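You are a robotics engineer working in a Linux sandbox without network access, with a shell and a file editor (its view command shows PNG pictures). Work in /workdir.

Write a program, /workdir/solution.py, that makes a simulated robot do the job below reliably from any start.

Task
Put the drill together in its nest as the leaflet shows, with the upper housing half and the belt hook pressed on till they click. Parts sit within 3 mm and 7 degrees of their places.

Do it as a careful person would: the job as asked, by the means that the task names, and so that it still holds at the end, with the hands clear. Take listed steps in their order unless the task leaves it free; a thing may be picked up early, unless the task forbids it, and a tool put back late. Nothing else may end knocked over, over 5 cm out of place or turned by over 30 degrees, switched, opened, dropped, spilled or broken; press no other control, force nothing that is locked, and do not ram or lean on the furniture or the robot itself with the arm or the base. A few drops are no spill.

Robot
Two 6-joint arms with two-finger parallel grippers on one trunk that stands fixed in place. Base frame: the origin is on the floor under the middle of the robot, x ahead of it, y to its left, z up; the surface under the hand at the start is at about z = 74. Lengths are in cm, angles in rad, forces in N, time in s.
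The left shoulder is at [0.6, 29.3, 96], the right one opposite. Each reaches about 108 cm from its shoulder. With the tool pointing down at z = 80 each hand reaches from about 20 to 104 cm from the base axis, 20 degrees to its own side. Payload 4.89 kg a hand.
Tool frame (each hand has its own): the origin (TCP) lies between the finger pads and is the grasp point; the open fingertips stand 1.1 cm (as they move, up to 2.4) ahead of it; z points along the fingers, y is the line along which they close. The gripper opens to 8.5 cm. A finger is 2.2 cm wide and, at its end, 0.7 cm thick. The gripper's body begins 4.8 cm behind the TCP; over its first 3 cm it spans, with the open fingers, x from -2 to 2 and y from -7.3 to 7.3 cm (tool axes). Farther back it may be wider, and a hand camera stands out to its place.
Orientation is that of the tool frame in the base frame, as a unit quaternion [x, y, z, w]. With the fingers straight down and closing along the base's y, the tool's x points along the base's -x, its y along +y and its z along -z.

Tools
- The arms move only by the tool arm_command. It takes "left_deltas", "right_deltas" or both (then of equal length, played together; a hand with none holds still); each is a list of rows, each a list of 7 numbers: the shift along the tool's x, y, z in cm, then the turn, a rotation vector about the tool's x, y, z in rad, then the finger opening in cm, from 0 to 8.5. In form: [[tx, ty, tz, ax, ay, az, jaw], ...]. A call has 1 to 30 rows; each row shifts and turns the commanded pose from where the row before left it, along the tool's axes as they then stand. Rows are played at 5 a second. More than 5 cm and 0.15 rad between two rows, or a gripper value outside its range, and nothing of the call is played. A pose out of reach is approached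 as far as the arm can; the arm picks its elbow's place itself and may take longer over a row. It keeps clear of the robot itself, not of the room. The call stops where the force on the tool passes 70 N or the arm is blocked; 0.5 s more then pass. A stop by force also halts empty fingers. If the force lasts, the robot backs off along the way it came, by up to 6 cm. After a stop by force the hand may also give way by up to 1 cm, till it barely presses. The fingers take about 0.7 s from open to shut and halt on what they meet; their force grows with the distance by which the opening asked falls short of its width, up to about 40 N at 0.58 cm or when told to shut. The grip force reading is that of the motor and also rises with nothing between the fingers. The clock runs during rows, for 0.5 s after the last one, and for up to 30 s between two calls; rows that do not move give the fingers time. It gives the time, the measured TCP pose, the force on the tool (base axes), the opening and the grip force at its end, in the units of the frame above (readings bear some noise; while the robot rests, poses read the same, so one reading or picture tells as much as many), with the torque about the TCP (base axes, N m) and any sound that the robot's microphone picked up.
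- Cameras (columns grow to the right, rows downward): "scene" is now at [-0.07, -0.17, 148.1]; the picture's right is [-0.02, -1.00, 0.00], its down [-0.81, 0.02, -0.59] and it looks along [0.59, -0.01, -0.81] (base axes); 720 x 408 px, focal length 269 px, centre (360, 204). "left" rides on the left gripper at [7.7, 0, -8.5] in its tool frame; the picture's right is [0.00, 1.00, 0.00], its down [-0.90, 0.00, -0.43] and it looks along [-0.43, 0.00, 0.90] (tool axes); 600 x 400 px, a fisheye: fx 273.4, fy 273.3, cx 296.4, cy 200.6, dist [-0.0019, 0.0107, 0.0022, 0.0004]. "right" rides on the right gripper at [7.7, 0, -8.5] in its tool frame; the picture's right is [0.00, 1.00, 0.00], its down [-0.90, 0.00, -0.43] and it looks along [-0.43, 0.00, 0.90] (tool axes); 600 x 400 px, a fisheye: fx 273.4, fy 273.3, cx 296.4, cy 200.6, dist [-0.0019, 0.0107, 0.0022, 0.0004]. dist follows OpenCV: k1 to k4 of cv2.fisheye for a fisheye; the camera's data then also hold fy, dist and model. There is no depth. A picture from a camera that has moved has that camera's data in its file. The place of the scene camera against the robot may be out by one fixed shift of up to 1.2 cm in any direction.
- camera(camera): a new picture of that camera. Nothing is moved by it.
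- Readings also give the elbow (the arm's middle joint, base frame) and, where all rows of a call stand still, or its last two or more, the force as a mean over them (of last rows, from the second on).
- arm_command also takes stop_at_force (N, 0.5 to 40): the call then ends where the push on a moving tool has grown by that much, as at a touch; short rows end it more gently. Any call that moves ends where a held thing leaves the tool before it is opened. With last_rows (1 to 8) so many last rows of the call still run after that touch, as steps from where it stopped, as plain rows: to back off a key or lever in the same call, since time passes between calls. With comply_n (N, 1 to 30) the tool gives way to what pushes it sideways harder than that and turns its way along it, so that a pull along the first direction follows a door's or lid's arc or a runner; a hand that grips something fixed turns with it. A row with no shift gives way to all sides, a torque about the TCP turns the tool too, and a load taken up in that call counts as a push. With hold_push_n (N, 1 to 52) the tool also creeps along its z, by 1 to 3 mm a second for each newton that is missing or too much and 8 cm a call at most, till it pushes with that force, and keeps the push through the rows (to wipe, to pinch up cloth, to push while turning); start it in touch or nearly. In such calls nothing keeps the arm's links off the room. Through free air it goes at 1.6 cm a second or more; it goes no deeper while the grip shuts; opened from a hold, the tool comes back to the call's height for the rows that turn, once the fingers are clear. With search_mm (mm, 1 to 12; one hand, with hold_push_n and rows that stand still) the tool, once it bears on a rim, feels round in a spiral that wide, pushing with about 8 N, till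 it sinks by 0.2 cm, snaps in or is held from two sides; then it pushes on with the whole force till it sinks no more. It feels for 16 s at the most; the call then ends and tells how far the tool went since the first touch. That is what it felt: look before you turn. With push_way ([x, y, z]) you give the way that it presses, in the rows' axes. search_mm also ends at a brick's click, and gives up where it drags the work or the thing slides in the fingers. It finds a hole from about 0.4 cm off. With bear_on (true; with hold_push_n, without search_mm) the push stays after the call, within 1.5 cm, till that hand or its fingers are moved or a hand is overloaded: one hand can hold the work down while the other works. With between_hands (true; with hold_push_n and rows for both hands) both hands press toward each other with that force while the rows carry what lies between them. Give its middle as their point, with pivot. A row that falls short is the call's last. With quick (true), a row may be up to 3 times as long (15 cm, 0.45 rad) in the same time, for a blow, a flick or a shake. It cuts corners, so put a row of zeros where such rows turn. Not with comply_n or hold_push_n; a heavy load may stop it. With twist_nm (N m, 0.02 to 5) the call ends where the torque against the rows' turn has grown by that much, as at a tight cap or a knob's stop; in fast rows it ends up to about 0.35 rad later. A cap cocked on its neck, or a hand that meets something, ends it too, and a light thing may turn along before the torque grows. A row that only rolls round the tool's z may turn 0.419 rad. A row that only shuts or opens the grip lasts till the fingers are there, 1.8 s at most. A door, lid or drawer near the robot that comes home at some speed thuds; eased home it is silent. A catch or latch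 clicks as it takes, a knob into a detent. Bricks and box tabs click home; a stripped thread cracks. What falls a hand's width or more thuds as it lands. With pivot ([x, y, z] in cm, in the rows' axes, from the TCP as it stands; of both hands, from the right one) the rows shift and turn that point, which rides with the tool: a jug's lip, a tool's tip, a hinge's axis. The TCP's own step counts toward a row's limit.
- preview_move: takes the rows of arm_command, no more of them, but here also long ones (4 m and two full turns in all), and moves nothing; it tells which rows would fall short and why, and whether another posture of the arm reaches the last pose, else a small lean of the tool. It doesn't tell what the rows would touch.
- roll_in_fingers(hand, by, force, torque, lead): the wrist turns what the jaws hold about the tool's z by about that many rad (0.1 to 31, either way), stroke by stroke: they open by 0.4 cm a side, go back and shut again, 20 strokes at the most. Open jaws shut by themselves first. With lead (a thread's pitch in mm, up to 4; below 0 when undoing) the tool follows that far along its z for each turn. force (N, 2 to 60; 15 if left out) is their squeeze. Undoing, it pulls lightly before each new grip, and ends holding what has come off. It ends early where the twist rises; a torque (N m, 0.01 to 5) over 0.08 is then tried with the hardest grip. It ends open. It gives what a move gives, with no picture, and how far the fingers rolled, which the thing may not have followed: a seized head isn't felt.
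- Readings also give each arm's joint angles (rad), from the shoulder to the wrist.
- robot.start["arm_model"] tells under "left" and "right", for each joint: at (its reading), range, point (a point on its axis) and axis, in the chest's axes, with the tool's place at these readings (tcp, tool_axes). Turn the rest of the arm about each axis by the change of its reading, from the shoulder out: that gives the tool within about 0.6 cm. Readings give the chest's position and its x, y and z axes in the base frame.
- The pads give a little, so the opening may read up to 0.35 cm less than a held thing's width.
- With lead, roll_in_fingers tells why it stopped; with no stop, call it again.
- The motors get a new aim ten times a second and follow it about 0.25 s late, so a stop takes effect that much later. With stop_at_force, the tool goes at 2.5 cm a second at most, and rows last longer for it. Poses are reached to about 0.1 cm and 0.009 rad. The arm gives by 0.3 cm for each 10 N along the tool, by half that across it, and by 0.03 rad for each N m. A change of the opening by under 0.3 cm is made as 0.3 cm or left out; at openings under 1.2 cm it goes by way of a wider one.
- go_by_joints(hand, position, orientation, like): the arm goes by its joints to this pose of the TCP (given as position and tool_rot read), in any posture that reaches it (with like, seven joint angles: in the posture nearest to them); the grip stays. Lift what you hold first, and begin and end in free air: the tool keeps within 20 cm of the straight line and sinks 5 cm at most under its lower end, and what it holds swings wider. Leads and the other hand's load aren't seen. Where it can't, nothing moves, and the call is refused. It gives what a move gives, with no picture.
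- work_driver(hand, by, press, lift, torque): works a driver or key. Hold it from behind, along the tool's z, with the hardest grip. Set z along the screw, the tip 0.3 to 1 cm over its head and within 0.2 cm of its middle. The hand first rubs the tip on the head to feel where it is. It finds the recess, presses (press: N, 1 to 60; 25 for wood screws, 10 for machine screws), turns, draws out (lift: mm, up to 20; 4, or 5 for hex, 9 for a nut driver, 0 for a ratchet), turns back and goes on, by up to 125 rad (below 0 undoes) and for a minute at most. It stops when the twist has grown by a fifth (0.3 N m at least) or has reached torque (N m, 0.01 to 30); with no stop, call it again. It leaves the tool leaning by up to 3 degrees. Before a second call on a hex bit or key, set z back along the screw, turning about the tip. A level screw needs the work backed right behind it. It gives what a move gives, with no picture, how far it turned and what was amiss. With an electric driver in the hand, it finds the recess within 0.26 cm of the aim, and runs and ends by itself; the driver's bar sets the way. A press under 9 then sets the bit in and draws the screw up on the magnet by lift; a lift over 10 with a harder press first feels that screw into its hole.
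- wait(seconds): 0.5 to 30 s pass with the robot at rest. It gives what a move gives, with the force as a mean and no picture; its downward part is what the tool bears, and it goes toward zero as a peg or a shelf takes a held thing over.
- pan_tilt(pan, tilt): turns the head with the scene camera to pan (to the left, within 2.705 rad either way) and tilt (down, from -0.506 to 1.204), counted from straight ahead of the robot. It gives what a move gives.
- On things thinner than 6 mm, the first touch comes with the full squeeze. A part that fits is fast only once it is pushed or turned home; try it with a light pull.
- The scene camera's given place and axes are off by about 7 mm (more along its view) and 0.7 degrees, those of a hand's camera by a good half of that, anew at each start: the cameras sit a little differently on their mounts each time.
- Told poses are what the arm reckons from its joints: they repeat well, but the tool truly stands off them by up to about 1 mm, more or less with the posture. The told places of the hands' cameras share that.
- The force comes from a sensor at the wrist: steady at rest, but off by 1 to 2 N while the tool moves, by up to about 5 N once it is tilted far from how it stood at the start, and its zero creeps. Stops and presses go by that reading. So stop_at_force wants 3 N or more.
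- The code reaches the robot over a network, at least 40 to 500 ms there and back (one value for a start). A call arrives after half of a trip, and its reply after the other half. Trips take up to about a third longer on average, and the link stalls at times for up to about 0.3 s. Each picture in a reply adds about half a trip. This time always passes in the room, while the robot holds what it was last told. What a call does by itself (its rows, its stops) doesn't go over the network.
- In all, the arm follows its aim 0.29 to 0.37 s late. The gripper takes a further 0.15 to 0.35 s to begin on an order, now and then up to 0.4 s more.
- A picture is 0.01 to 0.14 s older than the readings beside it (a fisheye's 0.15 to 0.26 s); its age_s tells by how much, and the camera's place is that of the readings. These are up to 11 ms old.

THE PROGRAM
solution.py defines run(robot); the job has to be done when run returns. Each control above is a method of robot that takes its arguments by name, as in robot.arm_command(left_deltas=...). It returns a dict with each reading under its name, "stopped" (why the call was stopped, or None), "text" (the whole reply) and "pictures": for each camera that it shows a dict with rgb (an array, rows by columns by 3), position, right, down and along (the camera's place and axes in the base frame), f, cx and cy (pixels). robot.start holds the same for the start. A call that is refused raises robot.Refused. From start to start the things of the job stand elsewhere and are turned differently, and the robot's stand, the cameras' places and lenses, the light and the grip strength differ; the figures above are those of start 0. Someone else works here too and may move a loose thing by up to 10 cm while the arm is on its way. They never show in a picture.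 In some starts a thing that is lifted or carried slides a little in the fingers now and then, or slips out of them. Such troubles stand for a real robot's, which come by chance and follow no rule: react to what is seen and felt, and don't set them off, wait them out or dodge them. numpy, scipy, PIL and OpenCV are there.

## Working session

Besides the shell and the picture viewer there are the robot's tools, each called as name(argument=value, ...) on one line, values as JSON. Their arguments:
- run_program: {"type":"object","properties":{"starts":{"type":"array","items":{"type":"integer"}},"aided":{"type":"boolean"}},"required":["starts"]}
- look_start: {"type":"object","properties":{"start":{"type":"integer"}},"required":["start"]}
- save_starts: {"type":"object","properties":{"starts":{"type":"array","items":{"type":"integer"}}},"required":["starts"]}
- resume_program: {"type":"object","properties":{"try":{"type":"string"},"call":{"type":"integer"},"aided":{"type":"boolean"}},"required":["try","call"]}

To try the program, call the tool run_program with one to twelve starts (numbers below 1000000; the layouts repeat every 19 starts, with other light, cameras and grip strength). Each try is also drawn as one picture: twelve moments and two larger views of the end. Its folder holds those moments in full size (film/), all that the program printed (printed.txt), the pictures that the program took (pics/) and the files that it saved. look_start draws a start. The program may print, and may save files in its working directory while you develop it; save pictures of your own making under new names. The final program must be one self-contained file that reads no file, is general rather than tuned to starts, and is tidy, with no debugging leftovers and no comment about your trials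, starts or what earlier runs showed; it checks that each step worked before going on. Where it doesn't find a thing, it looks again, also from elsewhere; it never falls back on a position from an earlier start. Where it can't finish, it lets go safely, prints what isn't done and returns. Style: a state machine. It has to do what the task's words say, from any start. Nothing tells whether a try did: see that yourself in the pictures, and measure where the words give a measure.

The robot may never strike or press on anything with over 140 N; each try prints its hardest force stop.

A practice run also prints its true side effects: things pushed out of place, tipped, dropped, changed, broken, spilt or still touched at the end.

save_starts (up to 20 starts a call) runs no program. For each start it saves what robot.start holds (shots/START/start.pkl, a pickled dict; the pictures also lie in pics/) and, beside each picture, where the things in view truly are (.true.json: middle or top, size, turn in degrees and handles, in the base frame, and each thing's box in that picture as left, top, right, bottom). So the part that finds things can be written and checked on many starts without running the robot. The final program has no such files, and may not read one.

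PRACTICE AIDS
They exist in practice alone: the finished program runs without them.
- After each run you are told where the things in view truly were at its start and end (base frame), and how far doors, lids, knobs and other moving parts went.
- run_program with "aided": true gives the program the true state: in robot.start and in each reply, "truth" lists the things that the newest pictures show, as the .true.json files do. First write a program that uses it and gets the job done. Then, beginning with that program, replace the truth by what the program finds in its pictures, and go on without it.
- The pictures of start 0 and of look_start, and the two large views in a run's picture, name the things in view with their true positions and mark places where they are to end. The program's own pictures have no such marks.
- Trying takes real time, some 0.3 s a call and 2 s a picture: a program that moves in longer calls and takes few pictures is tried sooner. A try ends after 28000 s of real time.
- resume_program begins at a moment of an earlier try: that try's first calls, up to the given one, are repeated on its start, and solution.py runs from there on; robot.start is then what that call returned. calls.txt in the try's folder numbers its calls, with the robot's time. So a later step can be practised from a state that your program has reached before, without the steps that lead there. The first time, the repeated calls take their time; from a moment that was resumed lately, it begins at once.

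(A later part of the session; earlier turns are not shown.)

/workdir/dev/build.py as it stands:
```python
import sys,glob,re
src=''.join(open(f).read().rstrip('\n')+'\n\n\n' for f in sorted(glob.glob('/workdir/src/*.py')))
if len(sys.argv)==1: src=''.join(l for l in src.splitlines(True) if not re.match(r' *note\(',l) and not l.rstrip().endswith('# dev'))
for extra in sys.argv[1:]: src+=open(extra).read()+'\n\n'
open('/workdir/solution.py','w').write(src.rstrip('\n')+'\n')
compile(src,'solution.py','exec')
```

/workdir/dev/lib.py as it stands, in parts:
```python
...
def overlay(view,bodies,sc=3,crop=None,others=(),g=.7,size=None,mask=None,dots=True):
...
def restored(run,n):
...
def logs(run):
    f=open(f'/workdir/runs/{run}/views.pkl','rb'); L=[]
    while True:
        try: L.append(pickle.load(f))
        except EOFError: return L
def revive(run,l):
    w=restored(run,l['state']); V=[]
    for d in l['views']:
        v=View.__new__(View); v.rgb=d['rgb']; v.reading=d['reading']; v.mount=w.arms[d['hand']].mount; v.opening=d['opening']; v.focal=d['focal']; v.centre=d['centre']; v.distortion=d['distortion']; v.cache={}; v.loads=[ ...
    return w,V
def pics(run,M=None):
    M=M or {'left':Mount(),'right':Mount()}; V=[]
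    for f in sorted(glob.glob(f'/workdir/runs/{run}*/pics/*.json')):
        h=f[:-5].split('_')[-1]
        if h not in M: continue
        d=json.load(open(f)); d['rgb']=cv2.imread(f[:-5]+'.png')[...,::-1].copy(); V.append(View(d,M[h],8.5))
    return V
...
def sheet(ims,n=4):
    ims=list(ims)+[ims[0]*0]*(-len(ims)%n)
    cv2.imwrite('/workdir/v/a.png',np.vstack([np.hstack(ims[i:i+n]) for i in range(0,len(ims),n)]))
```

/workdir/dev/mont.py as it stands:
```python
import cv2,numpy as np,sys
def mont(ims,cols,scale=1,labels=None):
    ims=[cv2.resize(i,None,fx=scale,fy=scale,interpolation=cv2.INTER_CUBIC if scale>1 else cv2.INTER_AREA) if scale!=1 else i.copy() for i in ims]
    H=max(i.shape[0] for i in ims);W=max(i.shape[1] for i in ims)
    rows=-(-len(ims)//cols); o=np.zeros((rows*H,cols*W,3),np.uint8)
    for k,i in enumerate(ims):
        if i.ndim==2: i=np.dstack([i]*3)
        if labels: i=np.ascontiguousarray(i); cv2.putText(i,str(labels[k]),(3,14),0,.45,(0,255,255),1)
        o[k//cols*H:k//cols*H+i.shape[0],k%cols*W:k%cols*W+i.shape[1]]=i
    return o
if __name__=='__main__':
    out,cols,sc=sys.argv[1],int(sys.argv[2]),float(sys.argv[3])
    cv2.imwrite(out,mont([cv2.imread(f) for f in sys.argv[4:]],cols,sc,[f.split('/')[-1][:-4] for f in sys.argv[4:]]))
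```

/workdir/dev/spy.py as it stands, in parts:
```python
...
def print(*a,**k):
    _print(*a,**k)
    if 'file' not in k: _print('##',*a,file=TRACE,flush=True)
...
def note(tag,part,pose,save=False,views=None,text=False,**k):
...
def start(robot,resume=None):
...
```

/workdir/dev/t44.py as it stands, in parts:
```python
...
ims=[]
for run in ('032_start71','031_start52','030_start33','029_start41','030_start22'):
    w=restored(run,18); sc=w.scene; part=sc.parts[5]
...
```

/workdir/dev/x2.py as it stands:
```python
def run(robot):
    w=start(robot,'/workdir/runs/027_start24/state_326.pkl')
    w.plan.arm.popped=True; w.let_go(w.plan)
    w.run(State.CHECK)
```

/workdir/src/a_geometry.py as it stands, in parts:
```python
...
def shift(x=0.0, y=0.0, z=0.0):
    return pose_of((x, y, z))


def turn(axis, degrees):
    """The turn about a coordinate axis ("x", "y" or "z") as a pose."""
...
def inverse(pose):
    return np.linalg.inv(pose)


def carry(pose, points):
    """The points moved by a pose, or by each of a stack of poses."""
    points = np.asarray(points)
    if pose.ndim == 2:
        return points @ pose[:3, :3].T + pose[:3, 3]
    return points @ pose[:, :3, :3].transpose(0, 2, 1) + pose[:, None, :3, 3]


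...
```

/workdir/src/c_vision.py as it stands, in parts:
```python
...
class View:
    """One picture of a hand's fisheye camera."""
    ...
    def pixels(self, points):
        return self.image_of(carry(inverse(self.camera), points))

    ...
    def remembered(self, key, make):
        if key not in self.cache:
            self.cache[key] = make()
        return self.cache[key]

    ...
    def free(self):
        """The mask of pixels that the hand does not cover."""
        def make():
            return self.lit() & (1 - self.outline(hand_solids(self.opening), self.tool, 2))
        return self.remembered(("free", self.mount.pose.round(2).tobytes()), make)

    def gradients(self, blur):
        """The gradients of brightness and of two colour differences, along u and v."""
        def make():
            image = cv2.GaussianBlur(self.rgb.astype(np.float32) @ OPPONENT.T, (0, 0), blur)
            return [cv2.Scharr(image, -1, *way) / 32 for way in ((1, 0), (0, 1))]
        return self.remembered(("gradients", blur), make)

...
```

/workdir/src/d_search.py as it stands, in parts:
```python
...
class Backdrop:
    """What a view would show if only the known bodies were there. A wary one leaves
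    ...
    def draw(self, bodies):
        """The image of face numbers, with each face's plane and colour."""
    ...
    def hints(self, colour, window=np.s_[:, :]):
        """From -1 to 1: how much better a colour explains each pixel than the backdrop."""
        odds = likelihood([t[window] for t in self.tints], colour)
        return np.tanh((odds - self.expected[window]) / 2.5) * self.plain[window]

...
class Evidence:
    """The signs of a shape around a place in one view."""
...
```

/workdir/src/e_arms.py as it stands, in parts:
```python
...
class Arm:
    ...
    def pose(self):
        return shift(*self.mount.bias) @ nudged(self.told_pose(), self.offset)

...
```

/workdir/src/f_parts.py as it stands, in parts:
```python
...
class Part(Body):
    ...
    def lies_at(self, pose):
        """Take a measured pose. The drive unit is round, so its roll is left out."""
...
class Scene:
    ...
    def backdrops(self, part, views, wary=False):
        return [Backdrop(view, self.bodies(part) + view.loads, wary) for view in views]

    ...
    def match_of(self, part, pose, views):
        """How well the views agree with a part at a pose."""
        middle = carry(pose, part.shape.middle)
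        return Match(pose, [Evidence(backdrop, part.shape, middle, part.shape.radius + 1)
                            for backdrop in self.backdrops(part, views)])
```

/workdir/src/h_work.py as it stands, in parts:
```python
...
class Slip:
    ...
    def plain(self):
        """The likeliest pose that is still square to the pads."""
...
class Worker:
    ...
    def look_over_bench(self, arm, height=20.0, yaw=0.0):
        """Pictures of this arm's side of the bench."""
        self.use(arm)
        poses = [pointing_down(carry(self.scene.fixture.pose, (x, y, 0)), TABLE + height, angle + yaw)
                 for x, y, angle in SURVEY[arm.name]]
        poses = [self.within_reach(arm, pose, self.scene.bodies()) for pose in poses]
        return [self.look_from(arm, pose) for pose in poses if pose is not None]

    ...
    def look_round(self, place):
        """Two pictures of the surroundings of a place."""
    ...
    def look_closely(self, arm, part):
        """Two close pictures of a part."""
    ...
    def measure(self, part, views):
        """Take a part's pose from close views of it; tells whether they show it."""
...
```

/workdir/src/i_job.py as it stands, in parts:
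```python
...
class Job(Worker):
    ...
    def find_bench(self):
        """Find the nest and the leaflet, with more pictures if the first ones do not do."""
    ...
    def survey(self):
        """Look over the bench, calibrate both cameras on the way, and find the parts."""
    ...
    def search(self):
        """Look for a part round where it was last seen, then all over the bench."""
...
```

View /workdir/v/a.png

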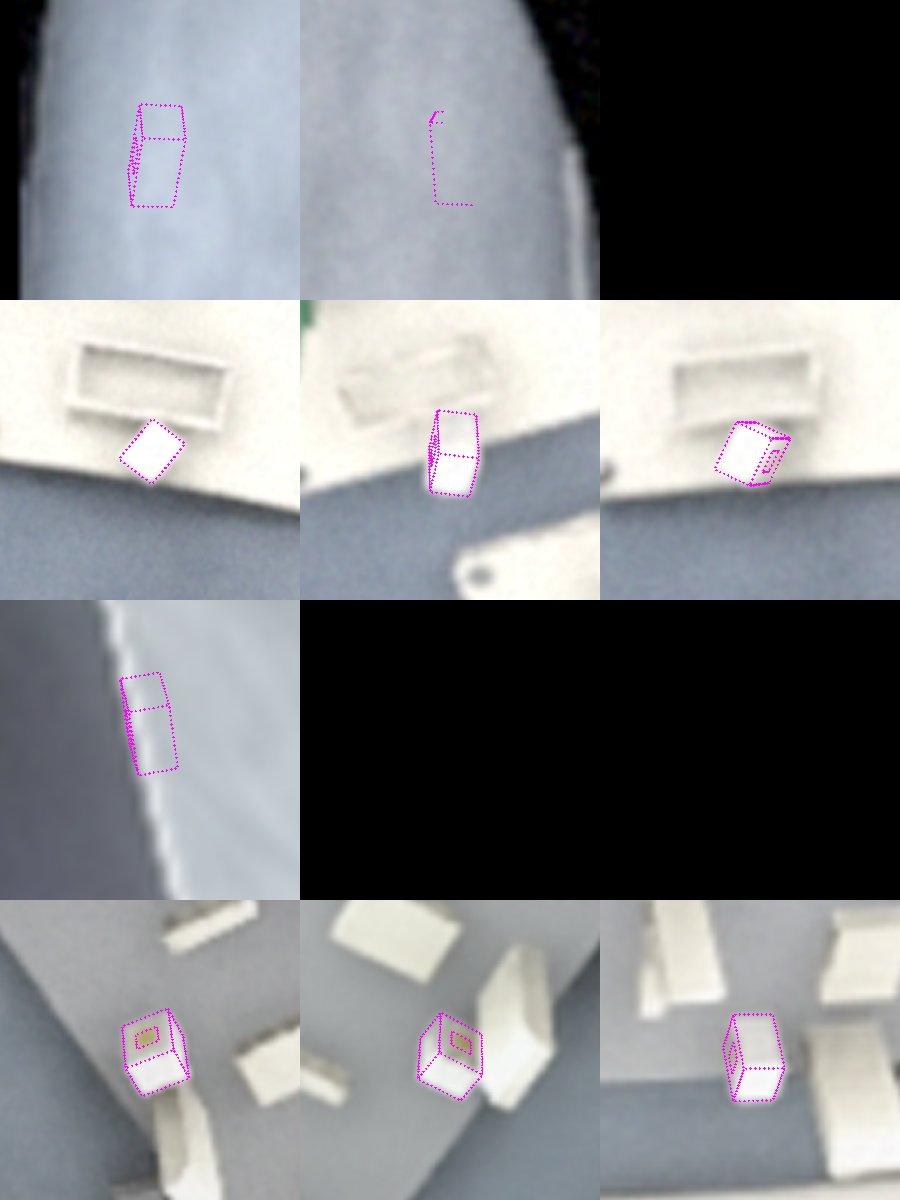

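```bash
cd /workdir/dev && export OMP_NUM_THREADS=1 OPENBLAS_NUM_THREADS=1 && sed -i "s/,'030_start33'//" t44.py && python t44.py
```

```text
032_start71 [ 58.36 -31.65  75.53] 0.25259727236569707 0.37916674934407907 0.25918370769637394 [27, 35, 37]
    top [253.76 253.72 253.4 ] [1.7  1.89 1.77] [0.652, 0.092, 0.124]
    tray [253.4  253.96 245.84] [1.5  1.34 1.89] [0.638, 0.091, 0.147]
    tray [254.12 254.44 247.16] [1.45 1.06 3.13] [0.648, 0.091, 0.144]
    mat [69.96 70.44 73.72] [2.54 2.25 2.82] [-0.523, 0.058, 0.105]
031_start52 [ 58.36 -31.58  75.53] 0.4836872998096301 1.468120595649002 0.26183307915422116 [27, 36, 46]
    top [254.68 254.6  254.52] [0.47 0.49 0.5 ] [0.625, 0.109, 0.081]
    tray [254.92 254.92 249.28] [0.27 0.27 1.08] [0.619, 0.111, 0.103]
    tray [254.84 254.84 246.68] [0.37 0.37 0.68] [0.616, 0.111, 0.113]
    mat [64.76 65.92 66.  ] [2.44 2.33 2.56] [-0.62, 0.093, 0.082]
029_start41 [ 85.53 -18.53  75.54] 0.5294876038911576 1.842658718744278 0.34504830911371853 [29, 33, 57]
    top [254.8  254.16 249.84] [0.4  0.88 2.19] [0.698, 0.061, 0.084]
    tray [41.44 40.16 39.56] [2.59 2.69 2.32] [-0.966, 0.086, 0.092]
    tray [235.68 225.48 202.08] [0.97 1.02 1.02] [0.567, 0.103, 0.169]
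    mat [174.84  90.2    7.04] [13.13 14.42  9.86] [-0.79, 0.715, 2.067]
030_start22 [ 85.49 -18.41  75.54] 0.5237604906266777 1.7332017629184042 0.38369601168395173 [29, 31, 46]
    top [231.92 232.96 226.36] [1.09 1.11 1.13] [0.81, 0.102, 0.102]
    tray [103.88 116.28 126.8 ] [1.39 1.61 1.6 ] [0.156, -0.003, -0.005]
    tray [188.92 186.24 168.6 ] [1.67 1.58 1.5 ] [0.581, 0.116, 0.175]
    mat [142.4   80.72   8.96] [19.3  15.39  8.02] [-0.502, 0.609, 1.623]
```

View /workdir/v/a.png

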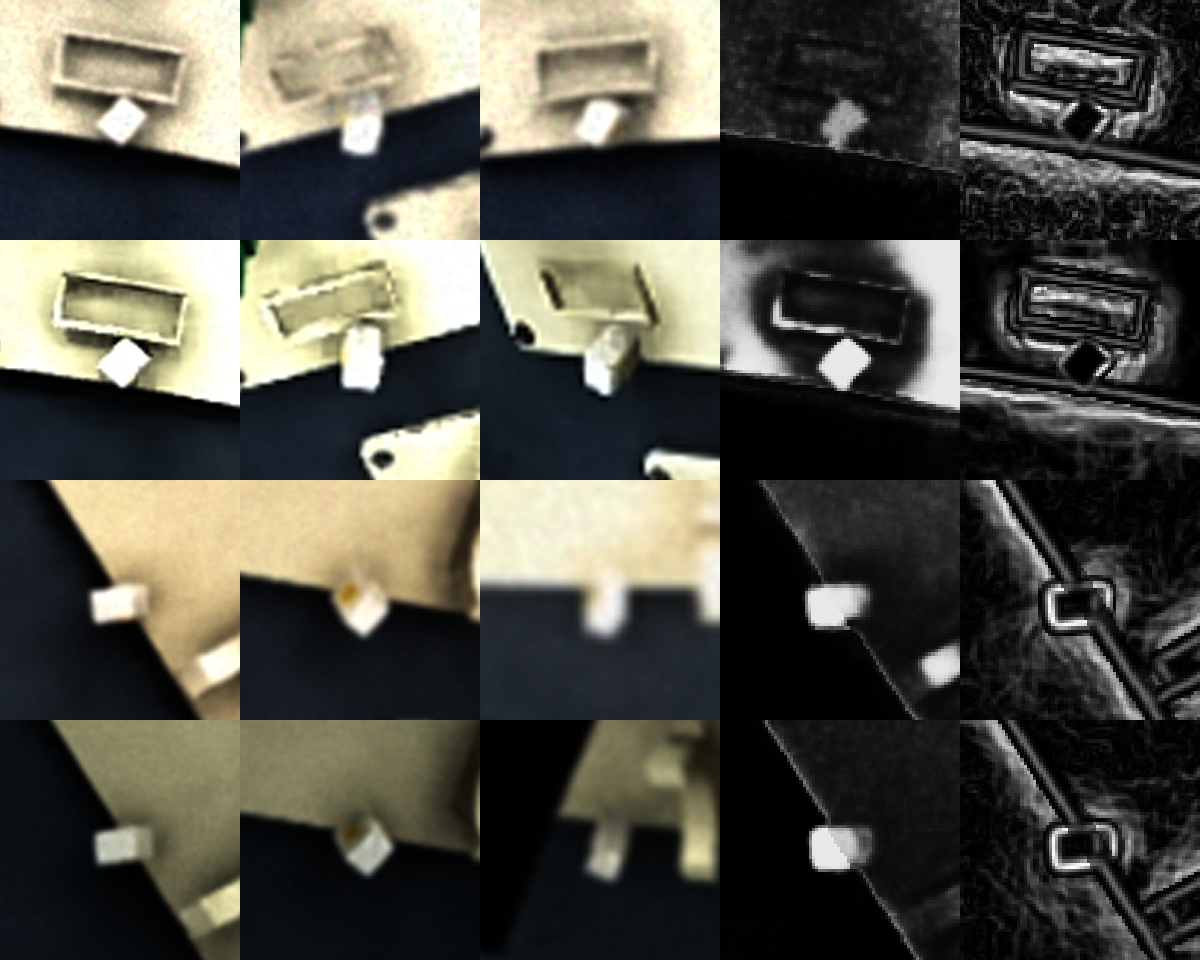

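```bash
cd /workdir && cat dev/res.sh dev/xp.py && cat > dev/e20.py <<'E'
def run(robot):
    w=start(robot); w.find_bench(); w.survey(); sc=w.scene; part=sc.parts[5]
    t=w.robot.T[part.name]
    part.lies_at(shift(*t['centre'])@turn('z',t['yaw']))
    arm=w.arms[1]
    for k in range(2):
        V=w.look_closely(arm,part) if k==0 else w.look_round(np.array(t['centre']))
        note('close',part,part.pose,views=V,save=True)
        ok=w.measure(part,V)
    for yaw in (35,-35):
        V=w.look_over_bench(arm,23,yaw); note('bench',part,part.pose,views=V)
E
python dev/build.py dev/spy.py dev/e20.py
```

```text
#!/bin/bash
# usage: res.sh RUN N [STATE] [extra python lines]
cat > /workdir/dev/x2.py <<EOT
def run(robot):
    w=start(robot,'/workdir/runs/$1/state_$2.pkl')
    $4
    w.run(State.${3:-CHOOSE})
EOT
cd /workdir && python dev/build.py dev/spy.py dev/xp.py dev/x2.py
MOST_SETBACKS=8; MOST_TRIES=12
```

run_program(starts=[71,52,33,14,90], aided=true)

```text
start 71: the program ran to its end; ended at 109 s after 42 calls; force stops 0; side effects: none; picture: runs/033_start71/film.png
truly, at the start (base frame, cm): lower housing half middle [63.1, 28.3, 75.9], turned -88.0 degrees; drive unit middle [62.1, -7.2, 77.2], turned 14.0 degrees; speed trigger middle [61.0, 7.5, 75.7], turned 155.0 degrees; motor controller middle [46.9, -2.2, 75.4], turned -117.0 degrees; terminal block middle [36.7, -15.2, 75.4], turned 60.0 degrees; lamp module middle [58.4, -31.6, 75.5], turned 60.0 degrees; gear selector middle [44.0, -23.2, 74.9], turned 32.0 degrees; reversing bar middle [51.5, -33.5, 77.4], turned -90.0 degrees; upper housing half middle [52.4, 48.4, 76.3], turned -91.0 degrees; belt hook middle [40.8, 30.5, 74.7], turned 96.0 degrees; leaflet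 middle [90.6, 14.2, 87.3], turned -83.0 degrees
truly, at the end (base frame, cm): lower housing half middle [63.1, 28.3, 75.9], turned -88.0 degrees; drive unit middle [62.1, -7.2, 77.2], turned 14.0 degrees; speed trigger middle [61.0, 7.5, 75.7], turned 155.0 degrees; motor controller middle [46.9, -2.2, 75.4], turned -117.0 degrees; terminal block middle [36.7, -15.2, 75.4], turned 60.0 degrees; lamp module middle [58.4, -31.6, 75.5], turned 60.0 degrees; gear selector middle [44.0, -23.2, 74.9], turned 32.0 degrees; reversing bar middle [51.5, -33.5, 77.4], turned -90.0 degrees; upper housing half middle [52.4, 48.4, 76.3], turned -91.0 degrees; belt hook middle [40.8, 30.5, 74.7], turned 96.0 degrees

start 52: the program ran to its end; ended at 113 s after 42 calls; force stops 0; side effects: none; picture: runs/033_start52/film.png
truly, at the start (base frame, cm): lower housing half middle [63.1, 28.3, 75.9], turned -88.0 degrees; drive unit middle [62.1, -7.2, 77.2], turned 14.0 degrees; speed trigger middle [61.0, 7.5, 75.7], turned 155.0 degrees; motor controller middle [46.9, -2.2, 75.4], turned -117.0 degrees; terminal block middle [36.7, -15.2, 75.4], turned 60.0 degrees; lamp module middle [58.4, -31.6, 75.5], turned 60.0 degrees; gear selector middle [44.0, -23.2, 74.9], turned 32.0 degrees; reversing bar middle [51.5, -33.5, 77.4], turned -90.0 degrees; upper housing half middle [52.4, 48.4, 76.3], turned -91.0 degrees; belt hook middle [40.8, 30.5, 74.7], turned 96.0 degrees
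truly, at the end (base frame, cm): lower housing half middle [63.1, 28.3, 75.9], turned -88.0 degrees; drive unit middle [62.1, -7.2, 77.2], turned 14.0 degrees; speed trigger middle [61.0, 7.5, 75.7], turned 155.0 degrees; motor controller middle [46.9, -2.2, 75.4], turned -117.0 degrees; terminal block middle [36.7, -15.2, 75.4], turned 60.0 degrees; lamp module middle [58.4, -31.6, 75.5], turned 60.0 degrees; gear selector middle [44.0, -23.2, 74.9], turned 32.0 degrees; reversing bar middle [51.5, -33.5, 77.4], turned -90.0 degrees; upper housing half middle [52.4, 48.4, 76.3], turned -91.0 degrees; belt hook middle [40.8, 30.5, 74.7], turned 96.0 degrees

start 33: the program ran to its end; ended at 116 s after 42 calls; force stops 0; side effects: none; picture: runs/033_start33/film.png
truly, at the start (base frame, cm): lower housing half middle [63.1, 28.3, 75.9], turned -88.0 degrees; drive unit middle [62.1, -7.2, 77.2], turned 14.0 degrees; speed trigger middle [61.0, 7.5, 75.7], turned 155.0 degrees; motor controller middle [46.9, -2.2, 75.4], turned -117.0 degrees; terminal block middle [36.7, -15.2, 75.4], turned 60.0 degrees; lamp module middle [58.4, -31.6, 75.5], turned 60.0 degrees; gear selector middle [44.0, -23.2, 74.9], turned 32.0 degrees; reversing bar middle [51.5, -33.5, 77.4], turned -90.0 degrees; upper housing half middle [52.4, 48.4, 76.3], turned -91.0 degrees; belt hook middle [40.8, 30.5, 74.7], turned 96.0 degrees; leaflet middle [90.6, 14.2, 87.3], turned -83.0 degrees
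truly, at the end (base frame, cm): lower housing half middle [63.1, 28.3, 75.9], turned -88.0 degrees; drive unit middle [62.1, -7.2, 77.2], turned 14.0 degrees; speed trigger middle [61.0, 7.5, 75.7], turned 155.0 degrees; motor controller middle [46.9, -2.2, 75.4], turned -117.0 degrees; terminal block middle [36.7, -15.2, 75.4], turned 60.0 degrees; lamp module middle [58.4, -31.6, 75.5], turned 60.0 degrees; gear selector middle [44.0, -23.2, 74.9], turned 32.0 degrees; upper housing half middle [52.4, 48.4, 76.3], turned -91.0 degrees; belt hook middle [40.8, 30.5, 74.7], turned 96.0 degrees

start 14: the program ran to its end; ended at 117 s after 42 calls; force stops 0; side effects: none; picture: runs/033_start14/film.png
truly, at the start (base frame, cm): lower housing half middle [63.1, 28.3, 75.9], turned -88.0 degrees; drive unit middle [62.1, -7.2, 77.2], turned 14.0 degrees; speed trigger middle [61.0, 7.5, 75.7], turned 155.0 degrees; motor controller middle [46.9, -2.2, 75.4], turned -117.0 degrees; terminal block middle [36.7, -15.2, 75.4], turned 60.0 degrees; lamp module middle [58.4, -31.6, 75.5], turned 60.0 degrees; gear selector middle [44.0, -23.2, 74.9], turned 32.0 degrees; reversing bar middle [51.5, -33.5, 77.4], turned -90.0 degrees; upper housing half middle [52.4, 48.4, 76.3], turned -91.0 degrees; belt hook middle [40.8, 30.5, 74.7], turned 96.0 degrees
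truly, at the end (base frame, cm): lower housing half middle [63.1, 28.3, 75.9], turned -88.0 degrees; drive unit middle [62.1, -7.2, 77.2], turned 14.0 degrees; speed trigger middle [61.0, 7.5, 75.7], turned 155.0 degrees; motor controller middle [46.9, -2.2, 75.4], turned -117.0 degrees; terminal block middle [36.7, -15.2, 75.4], turned 60.0 degrees; lamp module middle [58.4, -31.6, 75.5], turned 60.0 degrees; gear selector middle [44.0, -23.2, 74.9], turned 32.0 degrees; reversing bar middle [51.5, -33.5, 77.4], turned -90.0 degrees; upper housing half middle [52.4, 48.4, 76.3], turned -91.0 degrees; belt hook middle [40.8, 30.5, 74.7], turned 96.0 degrees

start 90: the program ran to its end; ended at 111 s after 42 calls; force stops 0; side effects: none; picture: runs/033_start90/film.png
truly, at the start (base frame, cm): lower housing half middle [63.1, 28.3, 75.9], turned -88.0 degrees; drive unit middle [62.1, -7.2, 77.2], turned 14.0 degrees; speed trigger middle [61.0, 7.5, 75.7], turned 155.0 degrees; motor controller middle [46.9, -2.2, 75.4], turned -117.0 degrees; terminal block middle [36.7, -15.2, 75.4], turned 60.0 degrees; lamp module middle [58.4, -31.6, 75.5], turned 60.0 degrees; gear selector middle [44.0, -23.2, 74.9], turned 32.0 degrees; reversing bar middle [51.5, -33.5, 77.4], turned -90.0 degrees; upper housing half middle [52.4, 48.4, 76.3], turned -91.0 degrees; belt hook middle [40.8, 30.5, 74.7], turned 96.0 degrees; leaflet middle [90.6, 14.2, 87.3], turned -83.0 degrees
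truly, at the end (base frame, cm): lower housing half middle [63.1, 28.3, 75.9], turned -88.0 degrees; drive unit middle [62.1, -7.2, 77.2], turned 14.0 degrees; speed trigger middle [61.0, 7.5, 75.7], turned 155.0 degrees; motor controller middle [46.9, -2.2, 75.4], turned -117.0 degrees; terminal block middle [36.7, -15.2, 75.4], turned 60.0 degrees; lamp module middle [58.4, -31.6, 75.5], turned 60.0 degrees; gear selector middle [44.0, -23.2, 74.9], turned 32.0 degrees; reversing bar middle [51.5, -33.5, 77.4], turned -90.0 degrees; upper housing half middle [52.4, 48.4, 76.3], turned -91.0 degrees; belt hook middle [40.8, 30.5, 74.7], turned 96.0 degrees
```

```bash
cd /workdir/dev && export OMP_NUM_THREADS=1 OPENBLAS_NUM_THREADS=1 && grep -H "lamp" ../runs/033*/trace.txt | grep -E "survey|measure|relook" | cut -c8-170; cat > t45.py <<'E'
from lib import *
ims=[]
place=np.array((58.4,-31.6,75.5))
for run in sorted(glob.glob('/workdir/runs/033*')):
    run=run.split('/')[-1]
    for l in [l for l in logs(run) if l['tag']=='close']:
        w,V=revive(run,l); sc=w.scene; part=sc.parts[5]
        for b in sc.backdrops(part,V):
            v=b.view; u,vv=np.int32(v.pixels(place+(0,0,.9))+.5); 
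            ims.append(overlay(v,[],crop=(place,4),size=200,g=3))
            px=np.int32(v.pixels(place)); r=int(4*273/np.linalg.norm(place-v.eye))
            c=b.hints('white')[max(px[1]-r,0):px[1]+r,px[0]-r:px[0]+r]; ims.append(cv2.resize(np.uint8(np.dstack([(c+1)*127]*3)),(200,200),interpolation=cv2.INTER_NEAREST))
sheet(ims,8)
E
python t45.py
```

```text
/033_start14/trace.txt: 18 survey lamp quality=0.47 merits=[1.34 0.7 ] | e-t[0.05 0.11 0.03] t0
/033_start14/trace.txt: 22 measure lamp quality=0.52 share=1.00 | e-t[0.04 0.08 0.04] t0
/033_start14/trace.txt: 26 measure lamp quality=0.47 share=1.00 | e-t[0.01 0.09 0.04] t0
/033_start33/trace.txt: 18 survey lamp quality=0.50 merits=[1.39] | e-t[0.06 0.02 0.03] t0
/033_start33/trace.txt: 22 measure lamp quality=0.47 share=1.00 | e-t[-0.02  0.03  0.03] t0
/033_start33/trace.txt: 26 measure lamp quality=0.46 share=1.00 | e-t[ 0.01 -0.01  0.03] t0
/033_start52/trace.txt: 18 survey lamp quality=0.47 merits=[1.37 1.36] | e-t[-0.02  0.02  0.03] t0
/033_start52/trace.txt: 22 measure lamp quality=0.52 share=1.00 | e-t[-0.07  0.01  0.04] t0
/033_start52/trace.txt: 26 measure lamp quality=0.46 share=1.00 | e-t[-0.07  0.02  0.04] t0
/033_start71/trace.txt: 18 survey lamp quality=0.45 merits=[1.2  0.47] | e-t[-31.62  36.43  -0.65] t0
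/033_start71/trace.txt: 22 measure lamp quality=0.36 share=0.99 | e-t[-0.06 -0.03  0.04] t0
/033_start71/trace.txt: 26 measure lamp quality=0.24 share=1.00 | e-t[-0.   -0.05  0.04] t0
/033_start90/trace.txt: 18 survey lamp quality=0.41 merits=[1.1  0.13] | e-t[0.15 0.09 0.04] t0
/033_start90/trace.txt: 22 measure lamp quality=0.47 share=1.00 | e-t[0.07 0.   0.07] t0
/033_start90/trace.txt: 26 measure lamp quality=0.45 share=0.99 | e-t[0.09 0.05 0.04] t0
```

View /workdir/v/a.png

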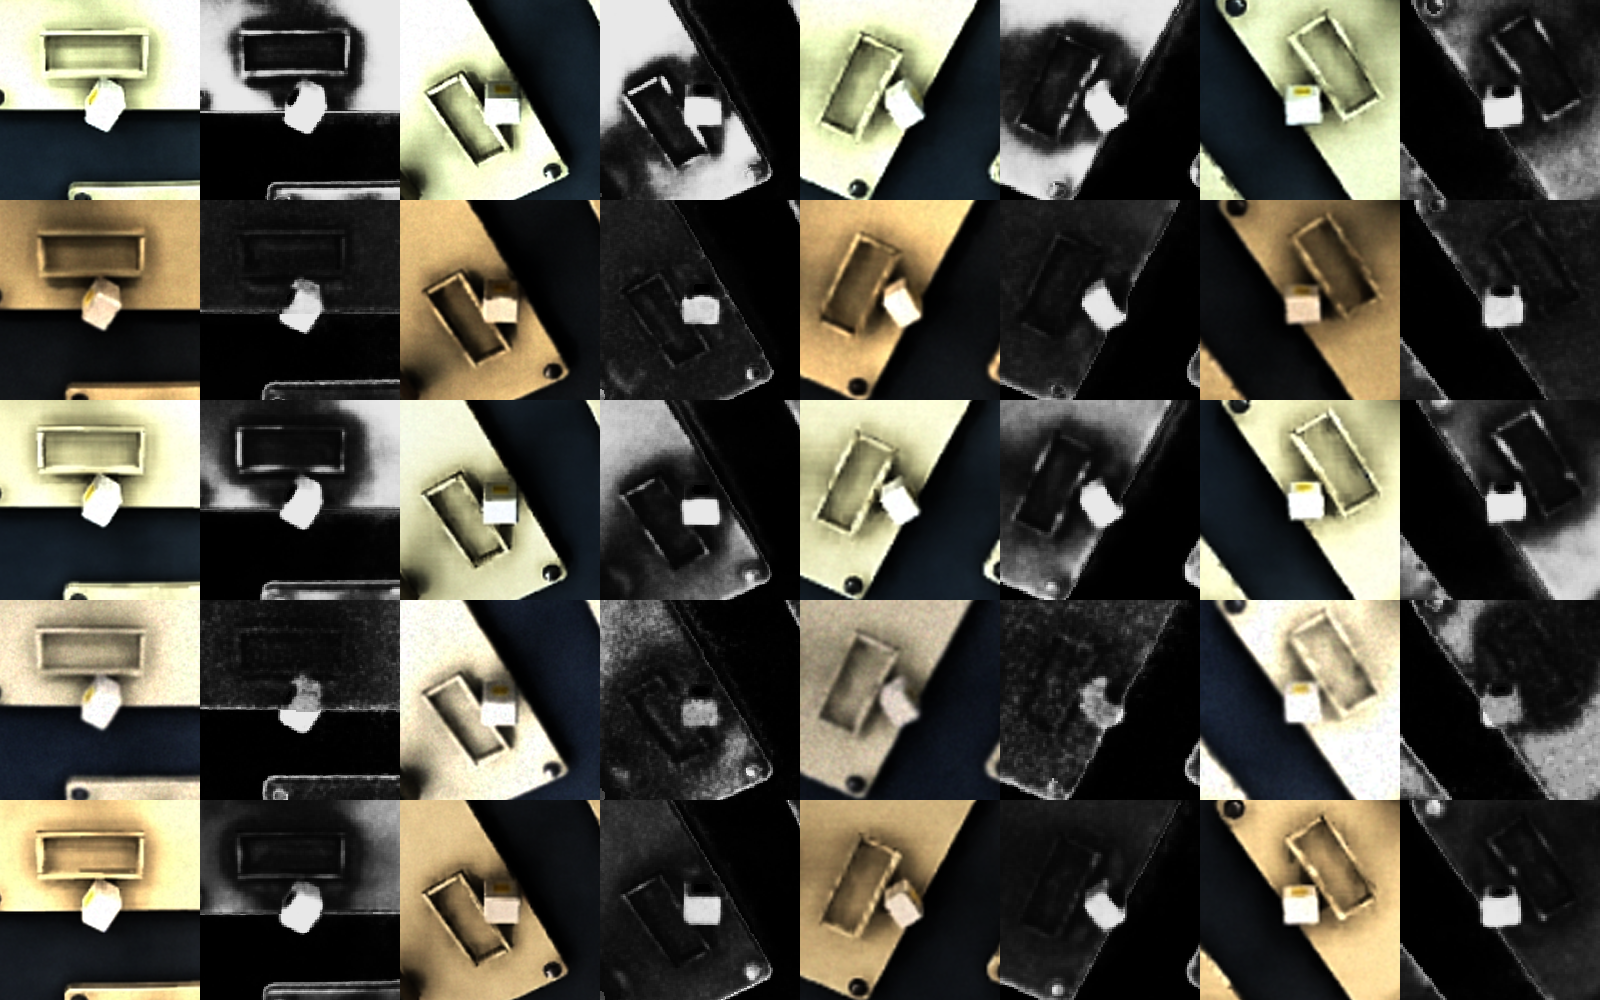

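```bash
cd /workdir/dev && export OMP_NUM_THREADS=1 OPENBLAS_NUM_THREADS=1 && cat > t46.py <<'E'
from lib import *
import lib
place=np.array((58.4,-31.6,75.5))
_init=Backdrop.__init__; _hints=Backdrop.hints; _edge=View.edge_fields
MODE=[0]
def init(s,view,bodies,wary=True):
    _init(s,view,bodies,wary)
    faces,planes,colours=s.draw(bodies); s.cream=(np.array(colours)=='cream')[faces]&(view.free()>0)
    s.blue=cv2.GaussianBlur(np.float32(view.rgb[...,2]),(0,0),.8)
    s.level=np.percentile(s.blue[s.cream],90) if s.cream.any() else 255
def hints(s,colour,window=np.s_[:,:]):
    h=_hints(s,colour,window)
    if colour=='white' and MODE[0]>=1:
        lift=np.tanh((s.blue[window]-min(s.level+1.5,253))/3)*s.plain[window]
        glare=s.view.rgb[window].max(2)>250
        h=np.where(s.cream[window],np.where(glare,lift,np.maximum(h,lift)),h)
    return h
def edge_fields(s):
    def make():
        gu, gv = s.gradients(0.7)
        cos, sin = (gu * gu - gv * gv).sum(2), 2 * (gu * gv).sum(2)
        bright=cv2.GaussianBlur(np.float32(s.rgb.min(2)),(0,0),1)
        ridge = cv2.dilate(np.hypot(cos, sin), np.ones((3, 3), np.uint8)) + (np.interp(bright,(150,220),(16,4)).astype('f') if MODE[0]>=2 else 16)
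        return cos / ridge, sin / ridge
    return s.remembered(("edges",MODE[0]), make)
Backdrop.__init__=init; Backdrop.hints=hints; View.edge_fields=edge_fields
for run in sorted(glob.glob('/workdir/runs/033*')):
    run=run.split('/')[-1]; L=logs(run)
    sets=[]
    for l in L:
        if l['tag']=='close': sets.append(revive(run,l))
    w=restored(run,22); sets.append((w,pics(run,{a.name:a.mount for a in w.arms})[:10]))
    for w,V in sets:
        sc=w.scene; part=sc.parts[5]; s=f'{run} {len(V):2}'
        for mode in (0,1,2):
            MODE[0]=mode; part.found=False; part.last_seen=None
            M=sc.search(part,V); tr=[(i,m) for i,m in enumerate(M) if np.linalg.norm(m.pose[:3,3]-place)<.5]; fa=[m for m in M if np.linalg.norm(m.pose[:3,3]-place)>2 and (len(V)>2 or np.linalg.norm(m.pose[:3,3]-place)<12)]
            s+=' | '+(f'#{tr[0][0]} q{tr[0][1].quality:.2f} e{tr[0][1].edges:.2f} m{tr[0][1].merit:.2f}' if tr else ' '*20)+(f' F q{fa[0].quality:.2f} e{fa[0].edges:.2f} m{fa[0].merit:.2f}' if fa else ' '*20)
        print(s,flush=True)
E
python t46.py
```

```text
033_start14  2 | #2 q0.52 e0.32 m1.75 F q0.38 e0.06 m1.79 | #4 q0.34 e0.31 m0.83                     | #4 q0.35 e0.32 m0.86                    
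033_start14  2 | #0 q0.47 e0.26 m1.48 F q0.39 e0.12 m1.32 | #4 q0.34 e0.25 m0.85                     | #4 q0.36 e0.27 m0.91                    
033_start14 10 | #0 q0.47 e0.29 m1.34 F q0.24 e0.07 m0.70 | #0 q0.33 e0.29 m0.69 F q0.18 e0.13 m0.09 | #0 q0.33 e0.29 m0.69 F q0.18 e0.13 m0.09
033_start33  2 | #4 q0.47 e0.36 m1.43                     | #3 q0.53 e0.36 m1.75                     | #3 q0.54 e0.36 m1.75                    
033_start33  2 | #0 q0.46 e0.27 m1.38 F q0.25 e0.12 m0.56 | #2 q0.49 e0.28 m1.53                     | #2 q0.49 e0.28 m1.54                    
033_start33 10 | #0 q0.50 e0.31 m1.39                     | #0 q0.54 e0.31 m1.55 F q0.33 e0.12 m1.06 | #0 q0.54 e0.31 m1.55 F q0.32 e0.11 m1.01
033_start52  2 | #2 q0.51 e0.34 m1.66 F q0.33 e0.09 m1.14 | #4 q0.44 e0.34 m1.26 F q0.21 e0.00 m0.71 | #4 q0.44 e0.35 m1.29 F q0.22 e0.00 m0.72
033_start52  2 | #1 q0.46 e0.24 m1.40 F q0.32 e0.14 m0.92 | #2 q0.41 e0.26 m1.18                     | #2 q0.42 e0.26 m1.20 F q0.26 e0.10 m0.73
033_start52 10 | #0 q0.47 e0.27 m1.37 F q0.38 e0.13 m1.36 | #0 q0.30 e0.27 m0.59 F q0.22 e0.13 m0.36 | #0 q0.30 e0.27 m0.59 F q0.22 e0.13 m0.35
033_start71  2 | #3 q0.36 e0.34 m0.86                     | #3 q0.38 e0.34 m0.99                     | #3 q0.40 e0.35 m1.09                    
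033_start71  2 |                                          | #4 q0.30 e0.27 m0.66                     | #4 q0.29 e0.26 m0.64                    
033_start71 10 | #3 q0.27 e0.28 m0.42 F q0.45 e0.22 m1.20 | #1 q0.29 e0.28 m0.52 F q0.45 e0.22 m1.20 | #1 q0.31 e0.28 m0.59 F q0.46 e0.24 m1.25
033_start90  2 | #0 q0.46 e0.32 m1.41                     | #2 q0.41 e0.28 m1.21 F q0.32 e0.02 m1.27 | #0 q0.46 e0.32 m1.43                    
033_start90  2 | #4 q0.44 e0.30 m1.29                     | #2 q0.48 e0.30 m1.47                     | #3 q0.50 e0.29 m1.51                    
033_start90 10 | #0 q0.41 e0.28 m1.10 F q0.22 e0.14 m0.13 | #0 q0.44 e0.29 m1.20 F q0.24 e0.01 m0.92 | #0 q0.44 e0.29 m1.22 F q0.24 e0.02 m0.95
```

```bash
cd /workdir/dev && export OMP_NUM_THREADS=1 OPENBLAS_NUM_THREADS=1 && cat > t46.py <<'E'
from lib import *
place=np.array((58.4,-31.6,75.5))
_init=Backdrop.__init__; _hints=Backdrop.hints; _ev=Evidence.__init__
MODE=[0]
def init(s,view,bodies,wary=True):
    _init(s,view,bodies,wary)
    faces,planes,colours=s.draw(bodies); s.cream=(np.array(colours)=='cream')[faces]&(view.free()>0)
    s.blue=cv2.GaussianBlur(np.float32(view.rgb[...,2]),(0,0),.8)
    s.level=np.percentile(s.blue[s.cream],80) if s.cream.any() else 255
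def hints(s,colour,window=np.s_[:,:]):
    h=_hints(s,colour,window)
    if colour=='white' and MODE[0]>=2:
        lift=np.tanh((s.blue[window]-min(s.level+1.5,248))/3)*s.plain[window]
        h=np.where(s.cream[window],np.maximum(h,lift),h)
    return h
def ev(s,b,shape,place,reach):
    _ev(s,b,shape,place,reach)
    if MODE[0]>=1 and 'white' in shape.colours:
        h=b.hints('white'); k=int(2.0*s.scale)|1
        broad=cv2.morphologyEx(cv2.blur(h,(3,3)).clip(0),cv2.MORPH_OPEN,cv2.getStructuringElement(cv2.MORPH_ELLIPSE,(k,k)))
        H,W=s.ranges.shape
        s.maps[2+shape.colours.index('white')]=(h-1.3*broad).clip(-1)[s.low[1]:s.low[1]+H,s.low[0]:s.low[0]+W]
Backdrop.__init__=init; Backdrop.hints=hints; Evidence.__init__=ev
for run in sorted(glob.glob('/workdir/runs/033*')):
    run=run.split('/')[-1]; L=logs(run)
    sets=[]
    for l in L:
        if l['tag']=='close': sets.append(revive(run,l))
    w=restored(run,22); sets.append((w,pics(run,{a.name:a.mount for a in w.arms})[:10]))
    for w,V in sets:
        sc=w.scene; part=sc.parts[5]; s=f'{run[9:]} {len(V):2}'
        for mode in (1,2):
            MODE[0]=mode; part.found=False; part.last_seen=None
            M=sc.search(part,V); tr=[(i,m) for i,m in enumerate(M) if np.linalg.norm(m.pose[:3,3]-place)<.5]; fa=[m for m in M if np.linalg.norm(m.pose[:3,3]-place)>2 and (len(V)>2 or np.linalg.norm(m.pose[:3,3]-place)<12)]
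            s+=' | '+(f'#{tr[0][0]} q{tr[0][1].quality:.2f} e{tr[0][1].edges:.2f} m{tr[0][1].merit:.2f}' if tr else ' '*20)+(f' F q{fa[0].quality:.2f} e{fa[0].edges:.2f} m{fa[0].merit:.2f}' if fa else ' '*20)
        print(s,[(np.int32(carry(inverse(sc.fixture.pose),m.pose[:3,3])[:2]).tolist(),int(min(np.linalg.norm(v.eye-m.pose[:3,3]) for v in V)),round(float(m.merit),1)) for m in M[:tr[0][0] if tr else 3]],flush=True)
E
python t46.py
```

```text
14  2 | #0 q0.52 e0.32 m1.75 F q0.39 e0.08 m1.52 |                      F q0.40 e0.07 m1.59 [([44, -7], 16, 1.6), ([26, 4], 16, 1.5), ([42, -1], 17, 1.3)]
14  2 | #0 q0.47 e0.26 m1.48 F q0.30 e0.10 m0.86 | #0 q0.50 e0.26 m1.61 F q0.34 e0.10 m1.08 []
14 10 | #0 q0.47 e0.29 m1.34 F q0.19 e0.05 m0.43 | #0 q0.48 e0.29 m1.41 F q0.18 e0.10 m0.25 []
33  2 | #1 q0.47 e0.36 m1.43                     | #3 q0.54 e0.36 m1.76                     [([27, 3], 17, 2.3), ([26, 4], 18, 2.2), ([37, -30], 27, 2.2)]
33  2 | #0 q0.46 e0.27 m1.38 F q0.25 e0.12 m0.56 | #0 q0.52 e0.28 m1.67 F q0.29 e0.04 m1.17 []
33 10 | #0 q0.50 e0.31 m1.39                     | #0 q0.55 e0.30 m1.60 F q0.41 e0.11 m1.60 []
52  2 | #0 q0.51 e0.34 m1.66 F q0.27 e0.07 m0.88 | #0 q0.54 e0.34 m1.78 F q0.16 e0.03 m0.31 []
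52  2 | #0 q0.46 e0.24 m1.40 F q0.30 e0.15 m0.80 | #0 q0.49 e0.25 m1.57 F q0.32 e0.16 m0.88 []
52 10 | #0 q0.47 e0.27 m1.37 F q0.35 e0.10 m1.20 | #0 q0.47 e0.26 m1.41 F q0.35 e0.09 m1.21 []
71  2 | #1 q0.36 e0.34 m0.86                     | #0 q0.46 e0.35 m1.39 F q0.28 e0.01 m1.00 []
71  2 |                                          | #0 q0.40 e0.27 m1.16 F q0.30 e0.07 m1.12 []
71 10 | #0 q0.27 e0.28 m0.42 F q0.29 e0.27 m0.41 |                      F q0.24 e0.09 m0.78 [([-1, 6], 30, 0.8), ([31, -7], 29, 0.7), ([34, -4], 27, 0.7)]
90  2 | #0 q0.46 e0.32 m1.41                     | #0 q0.50 e0.31 m1.61 F q0.31 e0.06 m1.12 []
90  2 | #1 q0.44 e0.30 m1.29                     | #0 q0.51 e0.31 m1.59 F q0.30 e0.15 m0.79 []
90 10 | #0 q0.41 e0.28 m1.10 F q0.20 e0.31 m0.10 | #0 q0.46 e0.28 m1.32 F q0.24 e0.12 m0.59 []
```

```bash
cd /workdir/dev && export OMP_NUM_THREADS=1 OPENBLAS_NUM_THREADS=1 && sed -i 's/np.percentile(s.blue\[s.cream\],80)/np.percentile(s.blue[s.cream],96)/; s/min(s.level+1.5,248)/min(s.level+2,249)/; s/M=sc.search(part,V);/M=sorted(sc.search(part,V),key=lambda m:-m.merit*m.edges);/; s/if l\[.tag.\]==.close.:/if l["tag"] in ("close","bench"):/' t46.py && python t46.py; cat > t47.py <<'E'
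from lib import *
R={}
for run in sorted(glob.glob('/workdir/runs/03[12]*')+glob.glob('/workdir/runs/029*')):
    run=run.split('/')[-1]
    for l in logs(run):
        if l['tag']=='measure':
            w,V=revive(run,l); p=[p for p in w.scene.parts if p.name==l['name']][0]
            t=l['truth'].get(p.name)
            ok=t and np.linalg.norm(carry(l['pose'],p.shape.middle)-t['centre'])<.7
            m=w.scene.match_of(p,l['pose'],V); R.setdefault((p.name,bool(ok)),[]).append((round(float(m.edges),2),round(float(m.quality),2)))
for k in sorted(R): print(k,len(R[k]),sorted(R[k])[:5] if k[1] else sorted(R[k])[-5:])
E
python t47.py
```

```text
14  2 | #0 q0.52 e0.32 m1.75 F q0.41 e0.13 m1.24 |                      F q0.40 e0.14 m1.15 [([26, 4], 16, 1.6), ([41, -9], 15, 1.1), ([29, 4], 15, 0.5)]
14  2 | #0 q0.47 e0.26 m1.48 F q0.30 e0.10 m0.86 | #0 q0.48 e0.25 m1.53 F q0.31 e0.09 m0.93 []
14  4 | #0 q0.40 e0.20 m1.27 F q0.22 e0.02 m0.77 | #0 q0.41 e0.20 m1.33 F q0.24 e0.02 m0.87 []
14  4 | #0 q0.44 e0.25 m1.33 F q0.37 e0.15 m1.21 | #0 q0.46 e0.25 m1.45 F q0.37 e0.15 m1.21 []
14 10 | #0 q0.47 e0.29 m1.34 F q0.19 e0.05 m0.43 | #0 q0.48 e0.29 m1.39 F q0.17 e0.09 m0.27 []
33  2 | #1 q0.47 e0.36 m1.43                     | #1 q0.53 e0.36 m1.72                     [([37, -30], 27, 2.2)]
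33  2 | #0 q0.46 e0.27 m1.38 F q0.25 e0.12 m0.56 | #0 q0.50 e0.28 m1.59                     []
33  4 | #0 q0.38 e0.27 m1.10 F q0.37 e0.25 m0.33 | #0 q0.41 e0.27 m1.24 F q0.37 e0.25 m0.33 []
33  4 | #0 q0.37 e0.23 m1.05 F q0.15 e0.31 m-0.02 | #0 q0.39 e0.23 m1.16 F q0.15 e0.31 m-0.02 []
33 10 | #0 q0.50 e0.31 m1.39                     | #0 q0.54 e0.31 m1.53                     []
52  2 | #0 q0.51 e0.34 m1.66 F q0.27 e0.07 m0.88 | #0 q0.53 e0.34 m1.73 F q0.16 e0.04 m0.28 []
52  2 | #1 q0.46 e0.24 m1.40 F q0.30 e0.15 m0.80 | #1 q0.49 e0.25 m1.54 F q0.30 e0.15 m0.80 [([49, -29], 34, 1.3)]
52  4 | #0 q0.39 e0.22 m1.19 F q0.51 e0.31 m0.58 | #0 q0.40 e0.22 m1.25 F q0.51 e0.31 m0.58 []
52  4 | #0 q0.36 e0.20 m0.99 F q0.34 e0.12 m0.90 | #0 q0.38 e0.20 m1.07 F q0.34 e0.12 m0.99 []
52 10 | #0 q0.47 e0.27 m1.37 F q0.35 e0.10 m1.20 | #0 q0.47 e0.26 m1.39 F q0.35 e0.10 m1.20 []
71  2 | #0 q0.36 e0.34 m0.86                     | #0 q0.44 e0.34 m1.27                     []
71  2 |                                          | #0 q0.39 e0.27 m1.10 F q0.16 e0.07 m0.27 []
71  4 | #0 q0.22 e0.26 m0.29 F q0.20 e0.14 m0.32 | #0 q0.27 e0.26 m0.54 F q0.20 e0.14 m0.32 []
71  4 | #2 q0.16 e0.26 m-0.01 F q0.29 e0.15 m0.35 | #0 q0.28 e0.26 m0.56 F q0.29 e0.15 m0.35 []
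71 10 | #0 q0.27 e0.28 m0.42 F q0.29 e0.27 m0.41 |                      F q0.29 e0.27 m0.41 [([4, -33], 29, 0.4), ([9, -34], 29, 0.1), ([-2, 6], 29, 0.6)]
90  2 | #0 q0.46 e0.32 m1.41                     | #0 q0.48 e0.31 m1.55                     []
90  2 | #0 q0.44 e0.30 m1.29                     | #0 q0.48 e0.29 m1.48                     []
90  4 | #0 q0.31 e0.23 m0.81 F q0.20 e0.21 m0.16 | #0 q0.34 e0.23 m0.95 F q0.20 e0.21 m0.16 []
90  4 | #0 q0.37 e0.25 m0.96 F q0.29 e0.14 m0.29 | #0 q0.39 e0.23 m1.13 F q0.30 e0.14 m0.71 []
90 10 | #0 q0.41 e0.28 m1.10 F q0.20 e0.31 m0.10 | #0 q0.44 e0.28 m1.26 F q0.20 e0.31 m0.10 []
('belt hook', True) 14 [(0.34, 0.63), (0.35, 0.72), (0.36, 0.65), (0.36, 0.72), (0.43, 0.81)]
('drive unit', True) 18 [(0.4, 0.55), (0.42, 0.68), (0.46, 0.63), (0.46, 0.64), (0.46, 0.72)]
('gear selector', True) 17 [(0.37, 0.65), (0.46, 0.81), (0.48, 0.82), (0.48, 0.83), (0.49, 0.84)]
('lamp module', False) 1 [(0.31, 0.26)]
('lamp module', True) 23 [(0.38, 0.56), (0.47, 0.74), (0.48, 0.75), (0.49, 0.78), (0.49, 0.79)]
('lower housing half', True) 14 [(0.57, 0.86), (0.59, 0.87), (0.6, 0.86), (0.6, 0.87), (0.61, 0.85)]
('motor controller', False) 1 [(0.09, -0.18)]
('motor controller', True) 35 [(0.28, 0.52), (0.28, 0.53), (0.33, 0.59), (0.37, 0.54), (0.41, 0.57)]
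('reversing bar', True) 16 [(0.29, 0.66), (0.3, 0.65), (0.3, 0.66), (0.32, 0.68), (0.32, 0.68)]
('speed trigger', False) 1 [(0.11, 0.28)]
('speed trigger', True) 34 [(0.34, 0.67), (0.38, 0.7), (0.39, 0.74), (0.42, 0.76), (0.43, 0.7)]
('terminal block', True) 19 [(0.49, 0.88), (0.54, 0.92), (0.55, 0.79), (0.55, 0.91), (0.56, 0.95)]
('upper housing half', True) 18 [(0.66, 0.88), (0.68, 1.0), (0.69, 0.93), (0.69, 0.99), (0.69, 1.0)]
```

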